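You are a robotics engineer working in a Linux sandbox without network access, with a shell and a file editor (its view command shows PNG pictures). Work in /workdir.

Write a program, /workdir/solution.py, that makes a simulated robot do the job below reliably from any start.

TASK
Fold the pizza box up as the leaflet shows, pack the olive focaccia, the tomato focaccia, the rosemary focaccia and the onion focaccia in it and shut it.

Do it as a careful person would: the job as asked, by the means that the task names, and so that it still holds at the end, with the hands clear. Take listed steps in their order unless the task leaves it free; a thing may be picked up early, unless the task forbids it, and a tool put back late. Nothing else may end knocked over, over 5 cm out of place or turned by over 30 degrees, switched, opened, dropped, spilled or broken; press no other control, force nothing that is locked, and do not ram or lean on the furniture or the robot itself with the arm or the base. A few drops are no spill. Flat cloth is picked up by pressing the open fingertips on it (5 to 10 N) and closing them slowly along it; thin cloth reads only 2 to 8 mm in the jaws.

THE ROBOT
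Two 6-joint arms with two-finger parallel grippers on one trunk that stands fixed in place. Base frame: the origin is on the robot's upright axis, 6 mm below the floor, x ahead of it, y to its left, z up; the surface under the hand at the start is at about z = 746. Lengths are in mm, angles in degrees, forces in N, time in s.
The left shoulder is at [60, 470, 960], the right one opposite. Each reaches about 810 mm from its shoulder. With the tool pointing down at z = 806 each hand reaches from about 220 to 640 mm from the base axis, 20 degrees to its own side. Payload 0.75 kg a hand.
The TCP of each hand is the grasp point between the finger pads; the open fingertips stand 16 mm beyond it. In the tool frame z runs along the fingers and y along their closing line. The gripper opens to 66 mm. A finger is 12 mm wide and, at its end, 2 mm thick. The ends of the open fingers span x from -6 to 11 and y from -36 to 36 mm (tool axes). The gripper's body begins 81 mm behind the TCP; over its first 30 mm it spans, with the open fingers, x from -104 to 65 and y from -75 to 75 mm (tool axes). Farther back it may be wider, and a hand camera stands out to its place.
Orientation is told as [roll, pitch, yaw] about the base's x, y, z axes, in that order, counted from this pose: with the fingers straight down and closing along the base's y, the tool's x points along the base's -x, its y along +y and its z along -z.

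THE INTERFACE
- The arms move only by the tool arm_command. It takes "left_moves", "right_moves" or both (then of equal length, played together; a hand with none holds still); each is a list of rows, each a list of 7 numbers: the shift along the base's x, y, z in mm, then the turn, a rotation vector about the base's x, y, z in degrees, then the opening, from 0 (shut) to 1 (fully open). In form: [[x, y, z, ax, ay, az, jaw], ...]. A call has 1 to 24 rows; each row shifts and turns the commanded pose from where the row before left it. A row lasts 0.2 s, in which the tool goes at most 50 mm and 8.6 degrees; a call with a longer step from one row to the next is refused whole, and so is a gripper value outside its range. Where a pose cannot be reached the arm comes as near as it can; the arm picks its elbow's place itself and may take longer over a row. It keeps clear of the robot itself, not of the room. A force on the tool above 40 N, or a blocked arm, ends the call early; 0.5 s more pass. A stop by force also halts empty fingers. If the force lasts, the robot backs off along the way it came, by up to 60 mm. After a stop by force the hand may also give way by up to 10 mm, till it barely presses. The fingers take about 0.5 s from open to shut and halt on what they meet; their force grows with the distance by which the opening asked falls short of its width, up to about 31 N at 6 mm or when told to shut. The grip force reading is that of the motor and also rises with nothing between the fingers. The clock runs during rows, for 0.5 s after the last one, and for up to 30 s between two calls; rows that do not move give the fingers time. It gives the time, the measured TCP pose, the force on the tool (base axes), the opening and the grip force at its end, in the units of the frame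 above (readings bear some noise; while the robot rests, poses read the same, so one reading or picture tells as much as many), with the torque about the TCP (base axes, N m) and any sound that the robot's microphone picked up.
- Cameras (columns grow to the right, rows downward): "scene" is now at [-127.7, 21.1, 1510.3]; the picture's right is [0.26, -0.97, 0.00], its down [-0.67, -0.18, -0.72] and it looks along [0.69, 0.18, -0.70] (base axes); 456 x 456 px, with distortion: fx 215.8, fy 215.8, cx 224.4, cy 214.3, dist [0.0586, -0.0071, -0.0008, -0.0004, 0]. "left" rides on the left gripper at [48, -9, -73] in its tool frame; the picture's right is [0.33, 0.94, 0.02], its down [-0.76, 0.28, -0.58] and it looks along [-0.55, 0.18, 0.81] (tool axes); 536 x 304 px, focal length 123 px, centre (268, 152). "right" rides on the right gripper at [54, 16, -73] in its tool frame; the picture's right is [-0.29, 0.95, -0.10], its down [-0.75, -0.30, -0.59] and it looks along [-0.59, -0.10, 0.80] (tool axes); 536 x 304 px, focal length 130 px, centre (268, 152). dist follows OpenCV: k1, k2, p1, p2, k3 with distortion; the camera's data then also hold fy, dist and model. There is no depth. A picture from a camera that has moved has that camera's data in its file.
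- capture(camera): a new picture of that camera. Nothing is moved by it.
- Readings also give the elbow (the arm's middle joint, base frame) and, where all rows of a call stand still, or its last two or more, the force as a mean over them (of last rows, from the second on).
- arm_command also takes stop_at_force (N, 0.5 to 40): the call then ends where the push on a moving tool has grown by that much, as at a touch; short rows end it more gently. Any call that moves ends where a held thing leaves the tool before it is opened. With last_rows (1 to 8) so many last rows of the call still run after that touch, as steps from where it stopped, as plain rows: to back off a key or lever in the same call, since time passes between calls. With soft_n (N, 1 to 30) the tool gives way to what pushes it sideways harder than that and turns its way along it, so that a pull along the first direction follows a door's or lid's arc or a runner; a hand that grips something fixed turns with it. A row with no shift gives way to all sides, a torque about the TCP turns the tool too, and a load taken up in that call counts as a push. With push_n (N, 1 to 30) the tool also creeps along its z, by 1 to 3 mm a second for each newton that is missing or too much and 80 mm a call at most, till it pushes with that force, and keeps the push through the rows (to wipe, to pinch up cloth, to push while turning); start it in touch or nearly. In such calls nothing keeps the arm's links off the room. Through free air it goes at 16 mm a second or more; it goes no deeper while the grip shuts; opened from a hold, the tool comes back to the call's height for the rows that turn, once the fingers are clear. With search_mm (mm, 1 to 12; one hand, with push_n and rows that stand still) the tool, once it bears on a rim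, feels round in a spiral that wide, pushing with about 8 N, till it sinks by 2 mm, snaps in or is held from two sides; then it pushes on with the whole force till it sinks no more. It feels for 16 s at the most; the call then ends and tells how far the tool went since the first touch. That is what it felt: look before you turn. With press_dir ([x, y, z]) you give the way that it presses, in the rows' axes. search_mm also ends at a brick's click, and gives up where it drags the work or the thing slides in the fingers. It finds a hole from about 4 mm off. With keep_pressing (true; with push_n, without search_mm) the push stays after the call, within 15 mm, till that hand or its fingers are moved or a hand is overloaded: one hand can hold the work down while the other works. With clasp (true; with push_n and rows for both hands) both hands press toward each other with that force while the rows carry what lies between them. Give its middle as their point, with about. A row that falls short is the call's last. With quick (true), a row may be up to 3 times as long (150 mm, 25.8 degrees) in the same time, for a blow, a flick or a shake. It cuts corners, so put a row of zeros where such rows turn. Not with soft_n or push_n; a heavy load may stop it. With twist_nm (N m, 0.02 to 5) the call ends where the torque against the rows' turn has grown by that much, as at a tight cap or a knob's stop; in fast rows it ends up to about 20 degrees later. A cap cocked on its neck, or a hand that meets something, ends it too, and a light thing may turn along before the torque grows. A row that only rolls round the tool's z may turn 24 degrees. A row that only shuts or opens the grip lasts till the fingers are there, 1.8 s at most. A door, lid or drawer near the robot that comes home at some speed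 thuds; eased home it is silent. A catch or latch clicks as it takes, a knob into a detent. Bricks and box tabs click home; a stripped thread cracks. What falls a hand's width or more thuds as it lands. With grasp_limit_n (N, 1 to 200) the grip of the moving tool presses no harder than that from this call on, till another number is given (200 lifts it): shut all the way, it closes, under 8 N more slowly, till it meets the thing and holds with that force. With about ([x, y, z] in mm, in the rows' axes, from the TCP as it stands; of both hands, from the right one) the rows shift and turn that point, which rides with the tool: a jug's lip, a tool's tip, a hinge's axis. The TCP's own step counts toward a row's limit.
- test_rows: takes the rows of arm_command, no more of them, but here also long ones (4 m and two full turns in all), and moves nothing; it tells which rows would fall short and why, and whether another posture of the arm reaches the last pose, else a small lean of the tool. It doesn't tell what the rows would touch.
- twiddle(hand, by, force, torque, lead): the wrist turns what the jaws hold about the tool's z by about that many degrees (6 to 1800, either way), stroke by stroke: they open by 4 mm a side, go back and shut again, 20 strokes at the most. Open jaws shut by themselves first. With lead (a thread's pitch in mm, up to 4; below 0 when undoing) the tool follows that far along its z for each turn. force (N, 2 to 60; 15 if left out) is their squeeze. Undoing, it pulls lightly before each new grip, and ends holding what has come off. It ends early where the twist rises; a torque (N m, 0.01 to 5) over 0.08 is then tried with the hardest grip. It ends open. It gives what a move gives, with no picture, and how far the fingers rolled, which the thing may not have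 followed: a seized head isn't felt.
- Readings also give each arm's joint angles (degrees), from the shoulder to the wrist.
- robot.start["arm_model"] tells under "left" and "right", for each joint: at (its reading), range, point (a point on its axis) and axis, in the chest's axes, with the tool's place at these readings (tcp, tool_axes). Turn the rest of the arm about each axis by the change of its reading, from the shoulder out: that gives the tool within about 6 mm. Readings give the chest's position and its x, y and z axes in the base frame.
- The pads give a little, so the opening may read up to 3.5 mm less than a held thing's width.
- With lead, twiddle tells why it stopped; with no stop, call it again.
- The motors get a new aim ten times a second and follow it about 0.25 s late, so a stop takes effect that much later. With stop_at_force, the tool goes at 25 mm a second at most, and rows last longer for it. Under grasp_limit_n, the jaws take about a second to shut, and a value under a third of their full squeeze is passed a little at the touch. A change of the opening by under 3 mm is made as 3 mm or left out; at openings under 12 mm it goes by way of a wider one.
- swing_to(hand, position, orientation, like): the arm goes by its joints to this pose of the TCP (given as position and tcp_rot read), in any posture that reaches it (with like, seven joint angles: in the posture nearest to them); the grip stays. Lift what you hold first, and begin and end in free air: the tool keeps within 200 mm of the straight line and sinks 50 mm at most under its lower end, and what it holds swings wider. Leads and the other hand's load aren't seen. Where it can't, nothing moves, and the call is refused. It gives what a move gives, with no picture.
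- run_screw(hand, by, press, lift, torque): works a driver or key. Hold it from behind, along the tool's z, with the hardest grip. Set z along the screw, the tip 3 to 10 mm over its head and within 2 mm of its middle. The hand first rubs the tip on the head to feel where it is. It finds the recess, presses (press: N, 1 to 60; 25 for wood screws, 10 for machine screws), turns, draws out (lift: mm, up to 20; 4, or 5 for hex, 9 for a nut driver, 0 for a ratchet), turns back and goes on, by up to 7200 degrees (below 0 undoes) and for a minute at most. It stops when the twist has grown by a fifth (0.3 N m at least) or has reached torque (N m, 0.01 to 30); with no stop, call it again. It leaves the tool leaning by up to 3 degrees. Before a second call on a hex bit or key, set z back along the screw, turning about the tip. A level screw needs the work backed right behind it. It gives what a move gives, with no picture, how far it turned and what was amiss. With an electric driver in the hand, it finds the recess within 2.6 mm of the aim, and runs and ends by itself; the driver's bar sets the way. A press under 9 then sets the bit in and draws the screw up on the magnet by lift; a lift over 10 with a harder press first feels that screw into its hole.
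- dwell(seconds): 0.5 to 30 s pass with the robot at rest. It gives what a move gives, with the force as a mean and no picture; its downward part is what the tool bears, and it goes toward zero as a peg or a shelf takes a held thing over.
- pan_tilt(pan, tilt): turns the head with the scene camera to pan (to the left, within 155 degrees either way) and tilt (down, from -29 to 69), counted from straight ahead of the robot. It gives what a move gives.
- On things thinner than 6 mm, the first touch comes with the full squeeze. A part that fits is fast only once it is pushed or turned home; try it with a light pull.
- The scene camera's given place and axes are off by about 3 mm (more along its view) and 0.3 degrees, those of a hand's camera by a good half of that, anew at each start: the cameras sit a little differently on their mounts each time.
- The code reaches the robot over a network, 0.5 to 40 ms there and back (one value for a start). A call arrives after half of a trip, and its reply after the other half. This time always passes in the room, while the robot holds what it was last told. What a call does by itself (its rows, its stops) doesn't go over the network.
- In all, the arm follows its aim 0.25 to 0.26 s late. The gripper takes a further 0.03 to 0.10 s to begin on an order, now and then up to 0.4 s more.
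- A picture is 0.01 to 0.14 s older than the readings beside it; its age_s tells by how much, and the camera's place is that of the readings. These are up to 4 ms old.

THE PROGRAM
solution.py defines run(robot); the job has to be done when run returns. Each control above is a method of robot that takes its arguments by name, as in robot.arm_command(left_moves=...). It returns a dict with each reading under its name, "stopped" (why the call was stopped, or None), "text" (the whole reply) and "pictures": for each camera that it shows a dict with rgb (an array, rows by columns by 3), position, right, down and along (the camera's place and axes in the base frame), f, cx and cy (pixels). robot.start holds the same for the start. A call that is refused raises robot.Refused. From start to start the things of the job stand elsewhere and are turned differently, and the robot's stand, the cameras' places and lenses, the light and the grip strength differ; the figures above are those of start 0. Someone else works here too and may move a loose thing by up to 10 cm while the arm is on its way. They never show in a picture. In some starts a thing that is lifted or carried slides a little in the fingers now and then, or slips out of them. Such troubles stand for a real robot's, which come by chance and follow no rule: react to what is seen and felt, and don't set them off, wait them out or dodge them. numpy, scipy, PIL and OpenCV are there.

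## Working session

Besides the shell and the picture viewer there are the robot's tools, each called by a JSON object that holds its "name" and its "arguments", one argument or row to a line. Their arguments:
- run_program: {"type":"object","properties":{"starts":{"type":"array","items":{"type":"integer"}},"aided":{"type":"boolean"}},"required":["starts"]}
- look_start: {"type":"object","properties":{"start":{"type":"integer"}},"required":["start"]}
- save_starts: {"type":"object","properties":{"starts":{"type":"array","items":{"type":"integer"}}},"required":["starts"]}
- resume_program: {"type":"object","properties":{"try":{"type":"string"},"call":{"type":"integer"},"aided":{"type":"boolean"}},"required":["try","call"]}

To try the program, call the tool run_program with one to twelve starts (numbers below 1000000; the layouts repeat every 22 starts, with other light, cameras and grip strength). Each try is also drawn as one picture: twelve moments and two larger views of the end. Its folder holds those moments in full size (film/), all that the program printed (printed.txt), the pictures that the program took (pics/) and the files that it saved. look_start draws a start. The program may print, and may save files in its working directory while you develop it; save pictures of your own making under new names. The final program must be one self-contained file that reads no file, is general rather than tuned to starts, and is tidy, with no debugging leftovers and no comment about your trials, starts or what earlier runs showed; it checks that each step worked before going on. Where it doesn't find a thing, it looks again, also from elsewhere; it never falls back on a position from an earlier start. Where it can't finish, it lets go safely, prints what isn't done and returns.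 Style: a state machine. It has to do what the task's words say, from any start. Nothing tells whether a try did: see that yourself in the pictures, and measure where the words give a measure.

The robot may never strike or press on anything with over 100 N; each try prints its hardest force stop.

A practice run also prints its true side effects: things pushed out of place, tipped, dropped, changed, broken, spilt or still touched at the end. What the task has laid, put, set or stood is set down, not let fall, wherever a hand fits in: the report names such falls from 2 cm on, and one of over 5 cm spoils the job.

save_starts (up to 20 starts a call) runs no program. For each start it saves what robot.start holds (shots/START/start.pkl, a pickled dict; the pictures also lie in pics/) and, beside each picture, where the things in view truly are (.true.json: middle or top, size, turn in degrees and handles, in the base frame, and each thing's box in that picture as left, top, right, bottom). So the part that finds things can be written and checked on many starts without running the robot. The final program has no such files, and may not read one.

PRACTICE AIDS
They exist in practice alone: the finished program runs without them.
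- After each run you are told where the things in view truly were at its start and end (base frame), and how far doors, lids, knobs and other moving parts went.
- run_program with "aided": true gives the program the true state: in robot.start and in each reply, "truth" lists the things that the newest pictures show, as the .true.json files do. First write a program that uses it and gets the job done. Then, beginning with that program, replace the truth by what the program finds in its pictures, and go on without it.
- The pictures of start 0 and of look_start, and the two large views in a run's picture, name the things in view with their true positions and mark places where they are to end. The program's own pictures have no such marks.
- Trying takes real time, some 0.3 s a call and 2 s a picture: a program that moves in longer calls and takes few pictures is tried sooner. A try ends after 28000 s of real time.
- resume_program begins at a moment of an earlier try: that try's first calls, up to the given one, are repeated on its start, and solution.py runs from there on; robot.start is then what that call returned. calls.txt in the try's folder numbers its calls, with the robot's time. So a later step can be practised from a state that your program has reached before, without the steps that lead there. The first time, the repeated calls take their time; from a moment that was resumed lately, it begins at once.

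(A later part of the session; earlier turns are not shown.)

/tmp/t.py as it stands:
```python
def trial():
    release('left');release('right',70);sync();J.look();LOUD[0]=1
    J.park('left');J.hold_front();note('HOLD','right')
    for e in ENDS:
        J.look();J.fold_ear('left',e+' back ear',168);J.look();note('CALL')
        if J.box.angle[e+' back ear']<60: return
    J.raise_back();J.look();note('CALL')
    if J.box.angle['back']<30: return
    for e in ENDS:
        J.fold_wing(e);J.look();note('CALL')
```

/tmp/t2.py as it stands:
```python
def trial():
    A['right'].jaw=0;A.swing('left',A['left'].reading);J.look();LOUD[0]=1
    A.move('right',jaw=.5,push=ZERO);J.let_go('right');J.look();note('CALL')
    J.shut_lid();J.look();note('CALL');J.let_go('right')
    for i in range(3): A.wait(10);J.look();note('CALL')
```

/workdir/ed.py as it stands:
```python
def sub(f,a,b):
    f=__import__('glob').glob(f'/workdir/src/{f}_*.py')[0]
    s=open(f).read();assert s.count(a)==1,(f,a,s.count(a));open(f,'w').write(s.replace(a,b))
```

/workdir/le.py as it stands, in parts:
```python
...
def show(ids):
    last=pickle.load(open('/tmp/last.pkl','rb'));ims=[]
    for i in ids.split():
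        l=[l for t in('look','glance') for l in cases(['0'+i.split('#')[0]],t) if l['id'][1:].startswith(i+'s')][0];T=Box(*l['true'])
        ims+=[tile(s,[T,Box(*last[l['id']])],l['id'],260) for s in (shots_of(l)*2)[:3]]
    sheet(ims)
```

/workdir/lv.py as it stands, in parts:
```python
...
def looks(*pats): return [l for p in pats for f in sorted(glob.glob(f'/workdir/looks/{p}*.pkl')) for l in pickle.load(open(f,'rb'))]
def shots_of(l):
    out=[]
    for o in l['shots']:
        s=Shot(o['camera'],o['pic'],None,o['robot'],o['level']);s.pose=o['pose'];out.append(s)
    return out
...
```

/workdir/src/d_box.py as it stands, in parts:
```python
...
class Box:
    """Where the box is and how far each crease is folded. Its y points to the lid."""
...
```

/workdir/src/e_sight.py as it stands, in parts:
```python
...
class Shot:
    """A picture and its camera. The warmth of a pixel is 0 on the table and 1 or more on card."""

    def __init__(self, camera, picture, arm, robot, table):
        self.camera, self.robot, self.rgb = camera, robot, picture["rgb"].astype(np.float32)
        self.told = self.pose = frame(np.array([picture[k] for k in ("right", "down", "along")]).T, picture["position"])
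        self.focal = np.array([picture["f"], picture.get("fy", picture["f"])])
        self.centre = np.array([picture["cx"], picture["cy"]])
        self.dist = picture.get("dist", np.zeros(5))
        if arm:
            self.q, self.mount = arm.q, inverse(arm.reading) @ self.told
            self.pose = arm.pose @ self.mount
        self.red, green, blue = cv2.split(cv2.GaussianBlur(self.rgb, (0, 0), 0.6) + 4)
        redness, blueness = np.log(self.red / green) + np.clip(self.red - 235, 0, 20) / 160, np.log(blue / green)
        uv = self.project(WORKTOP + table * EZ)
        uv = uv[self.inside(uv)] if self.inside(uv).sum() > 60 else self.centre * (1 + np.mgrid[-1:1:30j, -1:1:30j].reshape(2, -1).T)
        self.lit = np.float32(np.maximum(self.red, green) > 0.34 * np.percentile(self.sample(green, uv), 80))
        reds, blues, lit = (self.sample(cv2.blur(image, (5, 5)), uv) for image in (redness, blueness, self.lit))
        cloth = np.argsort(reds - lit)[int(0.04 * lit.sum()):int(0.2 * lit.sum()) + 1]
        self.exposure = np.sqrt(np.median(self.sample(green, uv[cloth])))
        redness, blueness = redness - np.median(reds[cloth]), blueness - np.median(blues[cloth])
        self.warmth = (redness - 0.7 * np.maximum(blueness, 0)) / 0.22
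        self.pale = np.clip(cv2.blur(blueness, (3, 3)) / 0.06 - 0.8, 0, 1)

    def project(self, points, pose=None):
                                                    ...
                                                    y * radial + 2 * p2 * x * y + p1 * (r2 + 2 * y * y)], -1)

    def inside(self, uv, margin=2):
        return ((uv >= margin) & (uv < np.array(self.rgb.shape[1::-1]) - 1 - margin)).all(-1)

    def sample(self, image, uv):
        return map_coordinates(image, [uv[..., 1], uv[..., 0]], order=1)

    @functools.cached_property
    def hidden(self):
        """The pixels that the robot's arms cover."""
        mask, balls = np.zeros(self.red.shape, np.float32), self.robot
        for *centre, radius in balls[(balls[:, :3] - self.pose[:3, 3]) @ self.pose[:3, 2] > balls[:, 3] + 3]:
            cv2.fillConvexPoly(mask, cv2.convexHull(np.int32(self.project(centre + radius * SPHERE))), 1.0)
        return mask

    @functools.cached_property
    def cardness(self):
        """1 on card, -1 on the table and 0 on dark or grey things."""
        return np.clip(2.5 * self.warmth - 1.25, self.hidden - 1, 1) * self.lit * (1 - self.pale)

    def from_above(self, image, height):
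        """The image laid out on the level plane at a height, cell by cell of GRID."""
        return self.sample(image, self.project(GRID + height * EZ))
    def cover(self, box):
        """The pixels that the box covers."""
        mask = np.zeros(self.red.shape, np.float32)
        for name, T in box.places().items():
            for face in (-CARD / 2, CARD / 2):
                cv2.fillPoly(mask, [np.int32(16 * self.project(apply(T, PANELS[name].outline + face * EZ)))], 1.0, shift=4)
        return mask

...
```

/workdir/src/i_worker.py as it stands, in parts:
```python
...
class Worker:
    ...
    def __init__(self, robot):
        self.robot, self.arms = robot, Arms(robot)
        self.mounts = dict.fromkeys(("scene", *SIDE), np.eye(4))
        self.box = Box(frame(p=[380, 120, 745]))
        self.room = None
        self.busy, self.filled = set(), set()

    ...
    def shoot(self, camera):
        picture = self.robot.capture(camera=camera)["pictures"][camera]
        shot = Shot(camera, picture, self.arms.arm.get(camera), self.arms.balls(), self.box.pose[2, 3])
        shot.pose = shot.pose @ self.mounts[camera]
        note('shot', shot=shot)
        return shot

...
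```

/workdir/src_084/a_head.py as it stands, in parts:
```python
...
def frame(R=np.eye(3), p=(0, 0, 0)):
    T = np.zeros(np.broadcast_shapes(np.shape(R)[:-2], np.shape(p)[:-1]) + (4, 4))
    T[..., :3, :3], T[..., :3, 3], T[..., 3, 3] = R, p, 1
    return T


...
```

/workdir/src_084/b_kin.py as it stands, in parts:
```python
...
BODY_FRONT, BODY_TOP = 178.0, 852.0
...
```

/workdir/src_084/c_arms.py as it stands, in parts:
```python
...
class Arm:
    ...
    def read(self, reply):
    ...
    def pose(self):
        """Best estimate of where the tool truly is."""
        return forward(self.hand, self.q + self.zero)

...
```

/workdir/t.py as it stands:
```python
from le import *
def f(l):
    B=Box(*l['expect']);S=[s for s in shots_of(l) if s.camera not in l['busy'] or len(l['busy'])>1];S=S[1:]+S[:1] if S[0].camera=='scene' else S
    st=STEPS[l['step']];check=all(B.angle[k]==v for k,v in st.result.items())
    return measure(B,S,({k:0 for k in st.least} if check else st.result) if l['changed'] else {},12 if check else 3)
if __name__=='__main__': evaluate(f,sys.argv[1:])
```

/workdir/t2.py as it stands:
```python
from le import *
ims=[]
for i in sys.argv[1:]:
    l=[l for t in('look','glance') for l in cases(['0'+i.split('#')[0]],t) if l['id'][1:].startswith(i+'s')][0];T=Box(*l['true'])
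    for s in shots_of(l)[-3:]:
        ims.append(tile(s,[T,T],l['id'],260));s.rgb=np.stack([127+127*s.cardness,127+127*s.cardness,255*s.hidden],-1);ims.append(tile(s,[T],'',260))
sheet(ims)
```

```bash
cd /workdir && cat src/j_skills.py
```

```text
# ---------------------------------------------------------------- working the card

class Folder(Worker):
    """Holds, shifts, folds, packs and shuts the box."""

    def land(self, hand, pose, jaw, clear=60.0):
        """Comes down on a surface expected at pose; returns the force reading from before the touch."""
        arms, arm = self.arms, self.arms[hand]
        self.approach(hand, raised(pose, clear), jaw)
        arms.reach(hand, raised(pose, 16), speed=18)
        idle, lag, depth = arm.force, min(0, arm.lag()[2]), np.clip(8 / arm.stiffness()[2, 2], 1.8, 3)
        for drop in [16 + depth] + 5 * [depth + 1]:
            arms.nudge(hand, -drop * EZ, speed=4)
            if lag - arm.lag()[2] > depth:
                note('landed', hand, dz=arm.tip()[2] - apply(pose, TIP)[2])
                return idle
        raise Trouble(f"the {hand} hand found nothing under it")

    def pressing_pose(self, hand, spots, avoid, places=()):
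        """The easiest way to put the shut fingertips on one of the spots of the box and to stay there as it goes to places."""
        spots = np.array([[*spot, CARD / 2] for spot in spots])
        walls = self.box.balls()
        walls = walls[walls[:, 2] > self.box.pose[2, 3] + 12]
        options = []
        for rank, spot in enumerate(spots):
            R, costs = attitudes(hand, apply(self.box.pose, spot))
            poses = np.array([tip_at(apply(place, spot), R) for place in (self.box.pose, *places)])
            costs += self.crowding(hand, poses, 0, avoid).max(0) + 2 * excess(14 - gap(hull(hand, poses[0], 0), walls)) + 3 * rank
            options.append((costs.min(), poses[0, costs.argmin()]))
        return min(options, key=lambda option: option[0])[1]

    def propping_pose(self, side, avoid):
        """The easiest way to press the left fingertips on the base so that their flank keeps a side from tipping in."""
        out = PANELS[side].out
        R, costs = attitudes("left", apply(self.box.pose, 85 * out))
        flanks = apply(frame(self.box.pose[:3, :3].T @ R), FINGERS)
        overhang = np.where(flanks[..., 2] < SIDE_HEIGHT - 2, flanks @ out, 0).max(1)
        poses = tip_at(apply(self.box.pose, (107 - overhang[:, None]) * out + 32 * EY + CARD / 2 * EZ), R)
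        costs += 4 * excess(abs(overhang - 30) - 13) + cramp(gap(hull("left", poses)[:, 14:], self.box.balls()))
        return poses[(costs + self.crowding("left", poses, 0, avoid)).argmin()]

    def hold(self, hand, pose, force):
        """Presses the box on the table."""
        arms, idle = self.arms, self.land(hand, pose, 0, 70)
        arms.move(hand, raised(arms[hand].pose, -1), push=-force * EZ)
        arms.bear(hand, -force * EZ, idle)
        note('held', hand)

    def let_go(self, *hands, up=70.0):
        arms = self.arms
        arms.play({h: arms.steps(h, [raised(arms[h].pose, height) for height in (2, up)], push=ZERO, speed=12) for h in hands})
        self.busy -= set(hands)

    def withdraw(self):
        """Takes the load off both hands, opens them and backs them out of the work one after the other."""
        arms = self.arms
        arms.play({h: arms.steps(h, [arms[h].pose], push=ZERO) for h in SIDE}, grasp_limit_n=200)
        for hand in SIDE:
            arm = arms[hand]
            if hand in self.busy:
                self.busy.remove(hand)
                arms.move(hand, jaw=min(1, arm.width / OPENING + 0.25))
                arms.move(hand, drawn_back(arm.goal, 50), raised(drawn_back(arm.goal, 70), 30), speed=8)

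    def shifting_path(self, target):
        """Places of the box on its way to a target, round the things in between."""
        shares = np.linspace(0, 1, 9)
        straight = np.array([blend(self.box.pose, target, s) for s in shares])
        bows = np.array(list(itertools.product((0, -25, -50, -80, 25), (0, 25, 50, -25), [0])))
        paths = frame(p=bows[:, None] * np.sin(np.pi * shares)[:, None]) @ straight
        rims = apply(paths, apply(inverse(self.box.pose), self.box.balls()[:, :3]))
        costs = cramp(self.room.gap(np.insert(rims, 3, 5, -1))) + excess(BODY_FRONT + 10 - rims[..., 0].min(-1))
        return paths[(costs.max(1) + np.linalg.norm(bows, axis=1) / 5).argmin(), 1:]

    def drag(self, target):
        """Slides the flat blank over the table with a fingertip of each hand on it."""
        arms = self.arms
        spots = {"right": [(0, -110), (-50, -110), (-50, -160)], "left": [(0, 190), (0, 240), (-50, 200), (50, 240)]}
        for hand in spots:
            avoid = self.other_arm(hand)[:None if self.busy else 0]
            self.land(hand, self.pressing_pose(hand, spots[hand], avoid, [target]), 0, 70)
            arms.move(hand, raised(arms[hand].pose, -5), push=-4 * EZ)
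        path = self.shifting_path(target)
        for _ in range(2):
            tracks = {h: apply(path @ inverse(self.box.pose) @ arms[h].goal, TIP) for h in SIDE}
            far = max(np.linalg.norm(np.diff([arms[h].tip(), *track], axis=0), axis=1).sum() for h, track in tracks.items())
            shares, knots = np.linspace(0, 1, int(far / 9) + 3)[1:], np.linspace(0, 1, len(path) + 1)
            arms.play({h: [(tip_at(place, arms[h].goal[:3, :3]), 0.0, arms[h].push) for place in
                           interp1d(knots, [apply(arms[h].goal, TIP), *track], axis=0)(shares)] for h, track in tracks.items()})
            if len(path) > 1:
                self.box = Box(target, self.box.angle)
                self.box = self.glance(SIDE)
                path = target[None]
        self.box = Box(target, self.box.angle)
        self.let_go(*SIDE)

    def hold_front(self):
        """Takes the finished front wall between the right fingers."""
        if "right" not in self.busy:
            grip = self.easiest("right", [front_grip(self.box, lean) for lean in GRIP_LEANS], lambda pose: [pose])
            self.approach("right", drawn_back(grip, 55), 0.6)
            self.arms.reach("right", grip, speed=15)
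            self.arms.move("right", jaw=0)
            if not 5 < self.arms["right"].width < 14:
                raise Trouble("the front wall is not between the fingers")
            self.arms.move("right", push=-8 * EZ)

    def release_front(self):
        if "right" in self.busy:
            self.arms.move("right", self.arms["right"].pose, jaw=0.5, push=ZERO)
            self.let_go("right")

    def slide(self, target):
        """Slides the box over the table by a standing side."""
        self.release_front()
        arms, box = self.arms, self.box
        moves, options = self.shifting_path(target) @ inverse(box.pose), []
        ends = [end for name, end in ENDS.items() if box.angle[f"{name} side"] > 60]
        for hand, end, along, pitch, lean, flip in itertools.product(SIDE, ends, (-35, 0, 35), (0, 15, 30), (6, -6), (0, 180)):
            grip = side_grip(box, end, along, -SIDE[hand] * pitch, lean) @ frame(rz(flip))
            cost = effort(self.room, hand, np.array([grip, *moves @ grip]), 0.7) + cramp(gap(hull(hand, grip)[14:], box.balls()))
            options.append((cost + pitch / 15 + abs(along) / 30 - lean / 3 + abs(joints_for(hand, grip)[5]) / 60, hand, grip))
        _, hand, grip = min(options, key=lambda option: option[0])
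        self.park(OTHER[hand])
        self.approach(hand, raised(grip, 50), 0.7)
        arms.reach(hand, grip, speed=15)
        arms.move(hand, jaw=0)
        note('side grip', hand, cost=_)
        arms.reach(hand, *moves @ arms[hand].pose, speed=12)
        self.box = Box(target, box.angle)
        arms.move(hand, jaw=0.6)
        self.let_go(hand)

    def pry(self, name, top=50):
        """Presses a pad against the edge of a flat side and takes it up by friction, so that it stays off the table.

        Returns the crease as it was felt, and the angle reached."""
        arms, box, arm, holder = self.arms, self.box, self.arms["left"], self.arms["right"]
        out, crease, length = PANELS[name].out, PANELS[name].crease + PRYING_SPOT, SIDE_HEIGHT
        lifting = 156 * CREASE_MOMENT / length
        squeeze, held = 3 * lifting, holder.push

        def felt():
            return apply(inverse(box.pose), arm.tip(prying_tool(name)[1]))

        def go(place, push, speed=3):
            arms.play({"left": arms.steps("left", [prying_pose(box, name, place)], push=box.way(push), speed=speed),
                       "right": arms.steps("right", [], push=held + box.way(-0.7 * (push @ out) * out))})

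        self.land("left", prying_pose(box, name, crease + (length + 10) * out - CARD / 2 * EZ), 1)
        crease[2] = felt()[2]
        for before, height in ((12, 5), (9, 2.6), (6.5, 1.4), (4, 1), (1, 0.8), (-2.5, 0.4)):
            go(crease + (length + before) * out + height * EZ, min(0, before - 3) / 3.5 * EZ, 2)
            note(f'glide {(felt()-crease)@out-length:.1f} {felt()[2]-crease[2]:.1f}', 'left')
            if 3 < before < 10:
                arm.learn()
        anchor = holder.tip()
        go(crease + min(length + 1, (felt() - crease) @ out) * out, -squeeze * out - EZ)
        crease[:2] = (felt() - length * out)[:2]
        note(f'edge {felt()[2]-crease[2]:.1f}', 'left', crease=crease)
        lead, radius, reached = 1.5, length, 0.0
        for angle in np.array([0.15, 0.4, 0.7, 1]) * top:
            ray, across = out * cosd(angle) + EZ * sind(angle), EZ * cosd(angle) - out * sind(angle)
            go(crease + radius * ray + lead * across, lifting * min(1, angle / 16) * across - squeeze * ray, length / 16)
            off = felt() - crease
            note(f'pry {angle:.0f} {off@ray-length:.0f},{off@across:.0f}', 'left')
            if np.hypot(off @ out, off[2]) < length - 14 or box.way(ray) @ arm.force < 0.3 * squeeze:
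                break
            reached = atan2d(off[2], off @ out)
            lead, radius = np.clip(lead - 0.6 * off @ across, -3, 8), min(radius, off @ ray + 3)
        go(crease + (length + 12) * out + (off[2] + 8) * EZ, ZERO, 7)
        return crease + CARD / 2 * EZ + (holder.tip() - anchor) @ box.way(out) * out, reached

    def fold_side(self, name, over=152):
        arms, box, out = self.arms, self.box, PANELS[name].out
        crease, start = PANELS[name].crease + PRYING_SPOT, box.angle[name] - 3
        work = np.vstack([sweep("left", [side_stroke(box, name, crease, a)[0] for a in (46, 90, over)]),
                          [[*apply(box.pose, 90 * out + [0, y, 20]), 10] for y in (-90, -125)]])
        self.hold("right", self.pressing_pose("right", [(-45 * out[0], -96), (-22 * out[0], -104), (0, -112)], work), 27)
        if start < 12:
            crease, reached = self.pry(name)
            note(f'reached {reached:.0f}', 'right')
            if reached < 28:
                raise Trouble(f"the finger slipped off the {name}")
            start = 0.6 * reached - 8
        stroke = functools.partial(side_stroke, box, name, crease)
        outside = frame(p=box.way(12 * out)) @ stroke(start)[0]
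        if "left" not in self.busy:
            self.approach("left", raised(outside, 60), 1)
        arms.move("left", outside, speed=8)
        angles = [start] + [a for a in (50, 70, 90, 112, 134, over, over) if a > start]
        for _ in arms.follow("left", [[stroke(t) for t in (a, (a + b) / 2, b)] for a, b in zip(angles, angles[1:])]):
            note(_, 'left')
        arms.wait(3)
        back = [stroke(t)[0] for t in (over, 120, 100, 82, 66)]
        arms.move("left", *back, raised(back[-1], 25), push=ZERO, speed=7)
        self.let_go(*SIDE)

    def ear_stroke(self, hand, name):
        """Maps the angle of an ear to the easiest pose of the hand that pushes it."""
        avoid = self.other_arm(hand)[:None if OTHER[hand] in self.busy else 0]
        options, costs = attitudes(hand, apply(self.box.pose, PANELS[name].crease))
        poses = np.array([[ear_pose(self.box, name, R, *at) for at in ((0, 14), (90, 0), (155, 0))] for R in options])
        return functools.partial(ear_pose, self.box, name, options[(costs + self.crowding(hand, poses, 0, avoid).max(1)).argmin()])

    def fold_ear(self, hand, name, over):
        arms, pose_at, start = self.arms, self.ear_stroke(hand, name), self.box.angle[name]
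        self.approach(hand, raised(pose_at(start, 14), 45), 0)
        arms.reach(hand, pose_at(start, 14), speed=15)
        arms.move(hand, *map(pose_at, np.linspace(start, over, 12)), speed=7)
        arms.settle(hand, tries=1)
        arms.wait(3)
        note('ear', hand, peek=1)
        arms.move(hand, *map(pose_at, np.linspace(over, 75, 6)), raised(pose_at(75), 45), speed=10)
        self.busy.remove(hand)

    def fold_front_ear(self, name):
        work = sweep("right", map(self.ear_stroke("right", name), (0, 60, 155)))
        self.hold("left", self.propping_pose(PANELS[name].parent, work), 19)
        self.fold_ear("right", name, 156)
        self.let_go("left")

    def fold_back_ear(self, name):
        self.hold_front()
        self.fold_ear("left", name, 168)

    def crease_front(self, _, top=72):
        arms = self.arms
        poses = np.array([[tipping_stroke(self.box, end, angle)[0] for angle in (0, top)] for end in (1, -1)])
        costs = effort(self.room, "left", poses) + lid_cramp(self.box.pose, poses[:, 1])
        stroke = functools.partial(tipping_stroke, self.box, 1 if costs[0] < costs[1] + 3 else -1)
        self.hold("right", self.pressing_pose("right", [(0, -99)], sweep("left", [stroke(0)[0], stroke(top)[0]])), 19)
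        self.approach("left", raised(stroke(0)[0], 50), 1)
        arms.reach("left", stroke(0)[0], speed=15)
        arms.move("left", jaw=0, grasp_limit_n=18)
        note('grip', 'left')
        for _ in arms.follow("left", legs(stroke, np.linspace(0, top, 4)), 8, 4):
            note(_, 'left')
        arms.wait(2)
        note('top', 'right', peek=1)
        arms.move("right", arms["right"].pose, push=-6 * EZ)
        arms.move("left", *[stroke(a)[0] for a in np.linspace(top, 0.6 * top - 6, 4)], push=ZERO, speed=10)
        self.let_go("right", up=30)
        arms.nudge("right", self.box.way([0, -60, 110]))
        arms.move("left", *[stroke(a)[0] for a in np.linspace(0.6 * top - 6, 0, 4)], speed=10)
        arms.move("left", jaw=1, grasp_limit_n=200)
        self.let_go("left")

    def hook_inner(self, _, low=10, top=135):
        """Bends the top crease while the front wall is pinned down, so that no other crease gives way."""
        arms, box, front = self.arms, self.box, self.box.angle["front"]
        start = front + box.angle["top"] + box.angle["inner"]
        lean = self.easiest("right", GRIP_LEANS, lambda lean: [hooking_stroke(box, lean, low, slope)[0] for slope in (start, top)])
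        stroke, behind = functools.partial(hooking_stroke, box, lean, low), hooking_stroke(box, lean, front, start - 3)[0]
        for hand, pose in (("right", behind), ("left", pinning_pose(box, front + 12))):
            self.approach(hand, drawn_back(pose, 55), 0)
            arms.reach(hand, pose, speed=15)
            note('ready', hand, peek=1)
        arms.play({"left": arms.steps("left", [pinning_pose(box, low)], push=box.way(-14 * ray_at(low + 90)), speed=3),
                   "right": arms.chain("right", [stroke(start + 18)], 3)})
        note('pinned', 'left', peek=1)
        for _, force in zip(arms.follow("right", legs(stroke, np.linspace(start + 18, top, 4)), most=6), (12, 12, 12)):
            note(_, 'right', peek=1)
            arms.move("left", push=box.way(-force * ray_at(low + 90)))
            note('pin', 'left')
        arms.wait(3)
        note('hook', 'right', peek=1)
        arms.move("right", *[stroke(slope)[0] for slope in (110, 85, 65)], push=ZERO, speed=10)
        arms.play({h: arms.steps(h, [drawn_back(raised(arms[h].pose, 20), 55)], push=ZERO, speed=12) for h in SIDE})
        self.busy.clear()

    def roll_inner(self, _, upright=84):
        arms, box, start = self.arms, self.box, self.box.angle["front"]
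        leans = self.easiest("right", ROLL_LEANS, functools.partial(rolling_poses, box))
        stroke, before = functools.partial(rolling_stroke, box, leans), rolling_poses(box, leans)[0]
        work = sweep("right", [stroke(upright, slope)[0] for slope in (0, 235)])
        self.hold("left", self.pressing_pose("left", [(0, 35), (-30, 40), (0, 50)], work), 18)
        self.approach("right", drawn_back(before, 60), 1)
        arms.reach("right", before, speed=15)
        for _ in arms.follow("right", legs(stroke, np.linspace(start, upright, 4)), most=6):
            note(_, 'right', peek=1)
        for slopes in ([122, 122, 150, 168, 182, 135], [135, 165, 186, 205, 222, 238]):
            for _ in arms.follow("right", legs(functools.partial(stroke, upright), slopes), most=7):
                note(_, 'right', peek=1)
        self.latch_front(leans[0])
        arms.move("right", front_grip(box, leans[0]), push=-4 * EZ)
        self.let_go("left")
        self.release_front()

    def latch_front(self, lean):
        """Squeezes the rolled wall while lifting its tabs over the base, then strokes them down into their slots."""
        arms, arm = self.arms, self.arms["right"]
        arms.sounds.clear()
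        for _ in arms.follow("right", [[(front_grip(self.box, lean, 28, 0, height), 28 / OPENING, -4 * EZ)] for height in (13, 8)], 3, 7):
            note(_, 'right', peek=1)
        for rock in (3, -6, 10, -6, 13, -7) + 6 * (16, -8):
            arms.move("right", front_grip(self.box, lean, min(arm.width, 20), rock, 8), jaw=0, push=ZERO, speed=3)
            note('rock', 'right', peek=1)
            if "click" in "".join(arms.sounds):
                return
        raise Trouble("the tabs did not click into their slots")

    def raise_back(self, _):
        self.hold_front()
        arms, grip, pose_at = self.arms, self.arms["right"].goal, functools.partial(raising_pose, self.box)
        nod = about(turn(self.box.way(13 * EX)), apply(self.box.pose, PANELS["front"].crease))
        self.approach("left", frame(p=self.box.way(45 * EY)) @ drawn_back(pose_at(8), 45), 1)
        arms.move("right", nod @ grip, push=-3 * EZ, speed=3)
        note('nod', 'right', peek=1)
        arms.reach("left", pose_at(8), speed=15)
        arms.move("right", grip, push=-8 * EZ, speed=3)
        arms.move("left", *map(pose_at, np.linspace(8, 103, 12)), speed=18)
        arms.wait(2)
        note('up', 'left', peek=1)
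        arms.move("left", *map(pose_at, np.linspace(103, 40, 8)), drawn_back(pose_at(40), 50), speed=18)
        self.busy.remove("left")

    def twist_rim(self, name, over=124):
        """Grips a wing or the flap and turns it over."""
        arms, start, grip = self.arms, self.box.angle[name], functools.partial(twisting_pose, self.box, name)
        self.approach("left", drawn_back(grip(start), 70), 1)
        arms.reach("left", grip(start), speed=20)
        arms.move("left", jaw=0)
        note('pinch', 'left')
        arms.move("left", *map(grip, np.linspace(start, over, 9)), speed=10)
        arms.wait(3)
        note('twisted', 'left', peek=1)
        arms.move("left", *map(grip, np.linspace(over, 72, 4)), speed=10)
        arms.move("left", jaw=0.3)
        arms.move("left", drawn_back(grip(72), 70))
        self.busy.remove("left")

    def flatten_wing(self, name):
        """Squeezes a standing wing flat against the lid, so that it springs back only to upright."""
        arms, jaws = self.arms, functools.partial(flattening_pose, self.box, name)
        astride = jaws(30, 14, below=7)
        entry = [drawn_back(jaws(30, 14, below=below), back) for below, back in ((19, 100), (15, 65), (8, 35))]
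        self.approach("left", entry[0], 1)
        arms.reach("left", *entry, astride, jaws(41, 30), speed=12)
        arms.move("left", jaws(41, 63), speed=6)
        for twist, inward, jaw in ((33, 60, 0.55), (24, 54, 0.28), (6, 46, 0)):
            arms.move("left", jaws(twist, inward, jaw), jaw=jaw, speed=4)
            note('squeeze', 'left')
        arms.wait(3)
        note('flat', 'left', peek=1)
        flat = arms["left"].width < 14
        arms.move("left", jaws(20, 40), jaw=1, speed=8)
        arms.move("left", astride, *entry[::-1], speed=20)
        self.busy.remove("left")
        if not flat:
            raise Trouble(f"the {name} did not fold flat")

    def fold_wing(self, name):
        self.hold_front()
        if self.box.angle[name] < 55:
            self.twist_rim(name)
            self.box = self.box.folded({name: 69})
        self.flatten_wing(name)

    def fold_flap(self, _):
        self.hold_front()
        self.twist_rim("flap")

    def grips(self, piece, slot):
        """The easiest grip on a focaccia, and the pose that then sets it in its slot."""
        picks = [(piece_grip(piece @ frame(rz(end)), pitch, roll), pitch, abs(roll) / 1.5 + abs(pitch) / 10)
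                 for end in (0, 180) for pitch in range(-15, 26, 5) for roll in (0, 6, -6, 12, -12)]
        poses, pitches, costs = map(np.array, zip(*picks))
        leans = np.array(slot_pitches(slot))
        drops = np.array([piece_grip(slot_pose(self.box, slot), lean) for lean in leans])
        total = (costs + unease("right", poses))[:, None] + unease("right", drops) + (pitches[:, None] - leans) ** 2 / 25
        pick, drop = np.unravel_index(total.argmin(), total.shape)
        note('grips', pitch=pitches[pick], lean=leans[drop], cost=total.min())
        return poses[pick], raised(drops[drop], 15 * abs(sind(pitches[pick] - leans[drop])))

    def pick_up(self, piece, slot):
        """Takes a close look at a focaccia and grips it; returns the poses that set it back and in its slot."""
        arms = self.arms
        for _ in range(3):
            self.travel("right", raised(self.grips(piece, slot)[0], 85), 1)
            aimed = piece[:3, 3]
            seen = [pose for pose in self.pieces_near(aimed, 140) if np.linalg.norm(pose[:3, 3] - aimed) < 32]
            if not seen:
                raise Trouble("a focaccia is no longer where it was")
            piece = seen[0]
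            note('piece', piece=piece)
            if np.linalg.norm(piece[:3, 3] - aimed) < 10:
                break
        grip, drop = self.grips(piece, slot)
        self.travel("right", raised(grip, 50), 0.92)
        self.busy.add("right")
        arms.reach("right", raised(grip, 26), speed=12)
        arms.reach("right", grip, speed=8)
        arms.move("right", jaw=0, grasp_limit_n=3.5)
        arms.wait(0.7)
        note('GRASP', 'right')
        self.check_load()
        return grip, drop

    def check_load(self):
        if not 31 < self.arms["right"].width < 52:
            raise Trouble("the focaccia is not between the fingers")

    def set_down(self, pose):
        """Carries the focaccia to where the hand is in a pose, and leaves it there."""
        arms, arm = self.arms, self.arms["right"]
        arms.move("right", raised(arm.goal, 70), speed=12)
        self.check_load()
        self.travel("right", raised(pose, 70), below=12)
        arms.reach("right", raised(pose, 26), speed=12)
        self.check_load()
        arms.reach("right", pose, speed=6)
        note('SET', 'right')
        arms.move("right", jaw=(arm.width + 9) / OPENING)
        arms.move("right", drawn_back(pose, 25), raised(drawn_back(pose, 25), 50), speed=10, grasp_limit_n=200)
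        self.busy.remove("right")

    def take_stock(self):
        """Looks into the box. Returns the slots in which a focaccia is seen, and the focaccias that lie in the way."""
        seen, strays = set(), []
        for piece in self.pieces_under(self.box.pose[:3, 3]):
            place = apply(inverse(self.box.pose), piece[:3, 3])[:2]
            slot = min(SLOTS, key=lambda slot: np.linalg.norm(slot - place))
            if slot in self.filled or (np.abs(place) > np.abs(slot) - 8).all():
                seen.add(slot)
            else:
                strays.append(piece)
        return seen, strays

    def pack(self, _):
        self.release_front()
        for _ in range(2 * len(SLOTS)):
            seen, strays = self.take_stock()
            note(f'PACKED {len(seen)}/{len(self.filled)} {len(strays)}', food=1)
            slot = min(SLOTS, key=lambda slot: (slot in self.filled, slot in seen))
            if slot in self.filled & seen:
                return
            beside = itertools.chain.from_iterable(map(self.pieces_under, self.room.search_spots()))
            piece = next(itertools.chain(strays, beside), None)
            if piece is None:
                break
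            back, drop = self.pick_up(piece, slot)
            try:
                self.set_down(drop)
            except Trouble:
                self.check_load()
                self.set_down(back)
                raise
            self.filled.add(slot)
        if len(self.filled | seen) < len(SLOTS):
            raise Trouble("a focaccia was not found")

    def shut_lid(self, _):
        self.release_front()
        arms, box, start = self.arms, self.box, self.box.angle["back"] + self.box.angle["lid"] - 5
        fence, stroke = functools.partial(fence_pose, box), functools.partial(closing_stroke, box)

        def lead(slopes, speed):
            for _ in arms.follow("left", legs(stroke, slopes), speed, 4):
                note(_, 'left', peek=1)
                if np.linalg.norm(arms["left"].force) > 22:
                    raise Trouble("the lid is caught on its way")

        self.approach("right", fence(-101.5, -43, 85, 52), 0.4)
        arms.reach("right", fence(-101.5, -43, 46, 52), speed=12)
        arms.move("right", fence(-101.5, -43, 43, 52))
        arms.move("right", jaw=0)
        arms.move("right", push=-12 * EZ)
        self.approach("left", drawn_back(stroke(start)[0], 55), 1)
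        arms.reach("left", stroke(start)[0], speed=15)
        lead([start, 60, 90, 110, 124, 136], 10)
        arms.move("right", jaw=0.3, push=ZERO)
        arms.move("right", fence(-101.5, -80, 62, 52), fence(-90, -108, 62, 52), fence(-20, -105, 40), fence(-20, -93, 36), jaw=1, speed=15)
        lead([136, 148, 162], 5)
        arms.reach("right", fence(-20, -108, 44), fence(-20, -108, 74), fence(-20, -98, 73), speed=8)
        tuck = [[(fence(-20, y, z), 1.0, box.way(load * EY))] for y, z, load in ((-84, 68, 3), (-70, 62, 6), (-70, 62, 6))]
        for _ in arms.follow("right", tuck, 3, 6):
            note(_, 'right', peek=1)
        lead([162, 170], 4)
        arms.move("right", fence(-20, -100, 62), fence(-20, -100, 40), fence(-20, -92, 36), push=ZERO, speed=10)
        lead([170, 176, 181], 4)
        arms.move("left", push=box.way([0, -3, -16]))
        note('pressed', 'left', peek=1)
        arms.wait(5)
        self.let_go("left", up=110)
        arms.move("right", fence(-20, -105, 40))
        self.let_go("right")
```

```bash
cd /workdir && export OMP_NUM_THREADS=1 && cat > /tmp/e.py <<'E'
import sys;sys.path.insert(0,'/workdir')
from ed import sub
sub('e','''    """A picture and its camera. The warmth of a pixel is 0 on the table and 1 or more on card."""

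    def __init__(self, camera, picture, arm, robot, table):''','''    """A picture and its camera. The warmth of a pixel is 0 on the table and 1 or more on card.

    The tints are those that the table had in this camera's pictures so far."""

    def __init__(self, camera, picture, arm, robot, table, tints):''')
sub('e','''        redness, blueness = redness - np.median(reds[cloth]), blueness - np.median(blues[cloth])
''','''        tints.append(np.median([reds[cloth], blues[cloth]], 1))
        tint = np.clip(tints[-1], np.median(tints, 0) - 0.05, np.median(tints, 0) + 0.04)
        redness, blueness = redness - tint[0], blueness - tint[1]
''')
sub('e','''        """The pixels that the robot's arms cover."""
        mask, balls = np.zeros(self.red.shape, np.float32), self.robot
''','''        """The pixels that the robot covers."""
        mask, balls = np.zeros(self.red.shape, np.float32), self.robot
        if self.camera == "scene":
            body = [(x, s * y, BODY_TOP) for x, s in ((BODY_FRONT, 1), (60, -1)) for y in range(-450, 451, 50)]
            cv2.fillPoly(mask, [np.int32(self.project(body))], 1.0)
''')
sub('i','''self.arms.balls(), self.box.pose[2, 3])''','''self.arms.balls(), self.box.pose[2, 3], self.tints[camera])''')
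sub('i','''        self.box = Box(frame(p=[380, 120, 745]))''','''        self.tints = collections.defaultdict(list)
        self.box = Box(frame(p=[380, 120, 745]))''')
E
python3 /tmp/e.py; grep -n "Shot(" *.py | grep -v solution | cut -c1-170
python3 - <<'E'
s=open('/workdir/lv.py').read()
s=s.replace("def shots_of(l):\n    out=[]","""@functools.cache
def tints_of(run):
    T=collections.defaultdict(list)
    for l in looks(run)[:12]:
        for o in l['shots']: Shot(o['camera'],o['pic'],None,o['robot'],o['level'],T[o['camera']])
    return T
def shots_of(l):
    out=[]""").replace("o['robot'],o['level']);s.pose","o['robot'],o['level'],list(tints_of(l['run'])[o['camera']]));s.pose")
open('/workdir/lv.py','w').write(s)
E
python3 t2.py '82_22#391' '83_47#375' && python3 t.py 084 082_22 083_44 083_47
```

```text
cal3.py:7:    shots=[Shot(l[1]['camera'],l[2]['pictures'][l[1]['camera']],Arm(l[1]['camera'],l[3]) if l[1]['camera']!='scene' else None,741) for l in L if l[0]=='capture'
fv.py:6:    s=Shot('right',o['pic'],None,np.zeros((0,4)),o['level']);s.pose=o['pose'];return s
lv.py:9:        s=Shot(o['camera'],o['pic'],None,o['robot'],o['level']);s.pose=o['pose'];out.append(s)
mkrooms.py:10:        d=logs.load(RUN[s]);n=min(d['shots']);sh=Shot('scene',d['log'][n-1][2]['pictures']['scene'],None,c[2]);R=Room(sh,b,d['shots'][n]['robot'])
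mkrooms.py:12:        st=start(s);sh=Shot('scene',st['pictures']['scene'],None,c[2]);R=Room(sh,b,np.vstack([Arm(h,st).balls() for h in SIDE]))
pc.py:8:    st=start(s);c,y=TP[s];b=Box(frame(rz(np.degrees(y)),c));sh=Shot('scene',st['pictures']['scene'],None,c[2])
plan0.py:6:    st=start(s);c,y=TP[s];b=Box(frame(rz(np.degrees(y)),c));sh=Shot('scene',st['pictures']['scene'],None,c[2])
t3.py:8:            s=Shot(o['camera'],o['pic'],None,o['robot'],o['level']);R[o['camera']].append([*s.ref,s.exposure/100])
tv.py:14:    sh=Shot('scene',st['pictures']['scene'],None,741)
vv.py:7:    st=start(s);c,y=TP[s];b=Box(frame(rz(np.degrees(y)),c));sh=Shot('scene',st['pictures']['scene'],None,c[2])
1.1s 181 pose [[0.9, 2.2, 6.1], [0.8, 2.2, 27.3], [0.2, 0.5, 3.4]] fit [0.38, 0.56, 0.71]
fs:0±2 ns:-2±5 nfe:0±5 ffe:0±3 front:0±2 top:2±4 inner:-2±3 fbe:1±2 nbe:2±5 back:0±2 fw:0±4 nw:-1±2 flap:-1±3 lid:0±1
21 84_28#321s5 ns=77/84; 84_28#470s8 nbe*=96/78; 84_28#609s12 P[2,-3,0]f0.72; 84_36#147s1 fs=69/83; 84_36#211s1 ns*=77/84; 84_36#483s10 P[6,1,0]f0.59; 84_43#322s5 ns=77/85; 84_43#668s14 P[-5,-1,0]f0.72; 82_22#224s1 ns*=82/104; 82_22#240s2 ns=105/83; 82_22#299s3 ns=75/84; 82_22#374s4 ns=63/77; 82_22#391s5 P[2,15,-3]f0.44; 82_22#414s5 top*=48/62 P[3,10,-3]f0.45; 82_22#429s6 P[3,7,-3]f0.38; 82_22#476s6 front*=0/52 ffe*=9/88 nfe*=0/92 P[-2,27,-3]f0.55; 82_22#853s13 P[-2,4,0]f0.46; 83_44#201s2 nfe*=90/82; 83_47#375s5 P[-3,-5,0]f0.66; 83_47#570s11 P[-3,3,0]f0.62; 83_47#720s13 fbe=97/89
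```

View /workdir/pics/m.png

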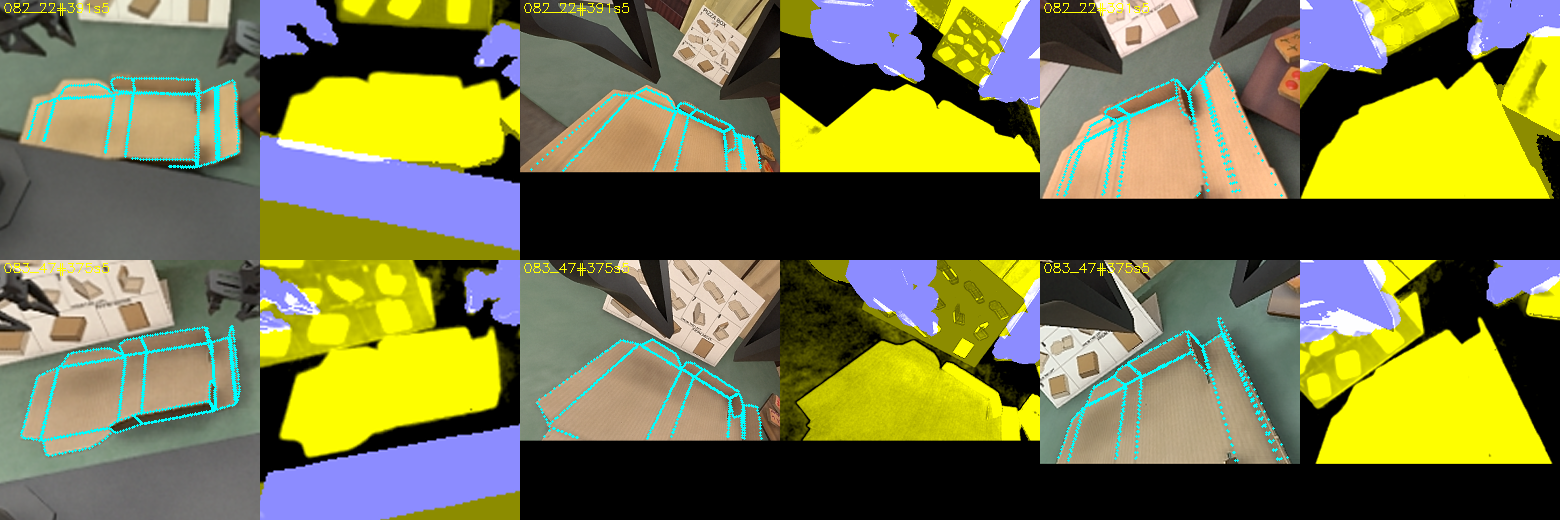

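```bash
cd /workdir && export OMP_NUM_THREADS=1 && cat > /tmp/e.py <<'E'
import sys;sys.path.insert(0,'/workdir')
from ed import sub
sub('e','''        tint = np.clip(tints[-1], np.median(tints, 0) - 0.05, np.median(tints, 0) + 0.04)
''','''        tint = tints[-1] if np.abs(tints[-1] - np.median(tints, 0)).max() < 0.05 else np.median(tints, 0)
''')
E
python3 /tmp/e.py; python3 t.py 084 082_22 083_44 083_47; python3 -c "
from le import *
show('82_22#391 82_22#476 84_36#483 84_36#147')"
```

```text
1.1s 181 pose [[0.9, 2.2, 6.1], [0.8, 2.3, 27.3], [0.2, 0.5, 3.4]] fit [0.38, 0.56, 0.71]
fs:0±2 ns:-2±5 nfe:0±5 ffe:0±3 front:0±2 top:2±4 inner:-2±3 fbe:1±2 nbe:2±5 back:0±2 fw:0±4 nw:-1±2 flap:-1±3 lid:0±1
21 84_28#321s5 ns=77/84; 84_28#470s8 nbe*=96/78; 84_28#609s12 P[2,-3,0]f0.72; 84_36#147s1 fs=69/83; 84_36#211s1 ns*=77/84; 84_36#483s10 P[6,1,0]f0.59; 84_43#322s5 ns=77/85; 84_43#668s14 P[-5,-1,0]f0.72; 82_22#224s1 ns*=82/104; 82_22#240s2 ns=105/83; 82_22#299s3 ns=75/84; 82_22#374s4 ns=63/77; 82_22#391s5 P[2,15,-3]f0.44; 82_22#414s5 top*=48/62 P[3,10,-3]f0.45; 82_22#429s6 P[3,7,-3]f0.38; 82_22#476s6 front*=0/52 ffe*=9/88 nfe*=0/92 P[-2,27,-3]f0.55; 82_22#853s13 P[-2,4,0]f0.46; 83_44#201s2 nfe*=90/82; 83_47#375s5 P[-2,-5,0]f0.74; 83_47#570s11 P[-3,3,0]f0.62; 83_47#720s13 fbe=97/89
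```

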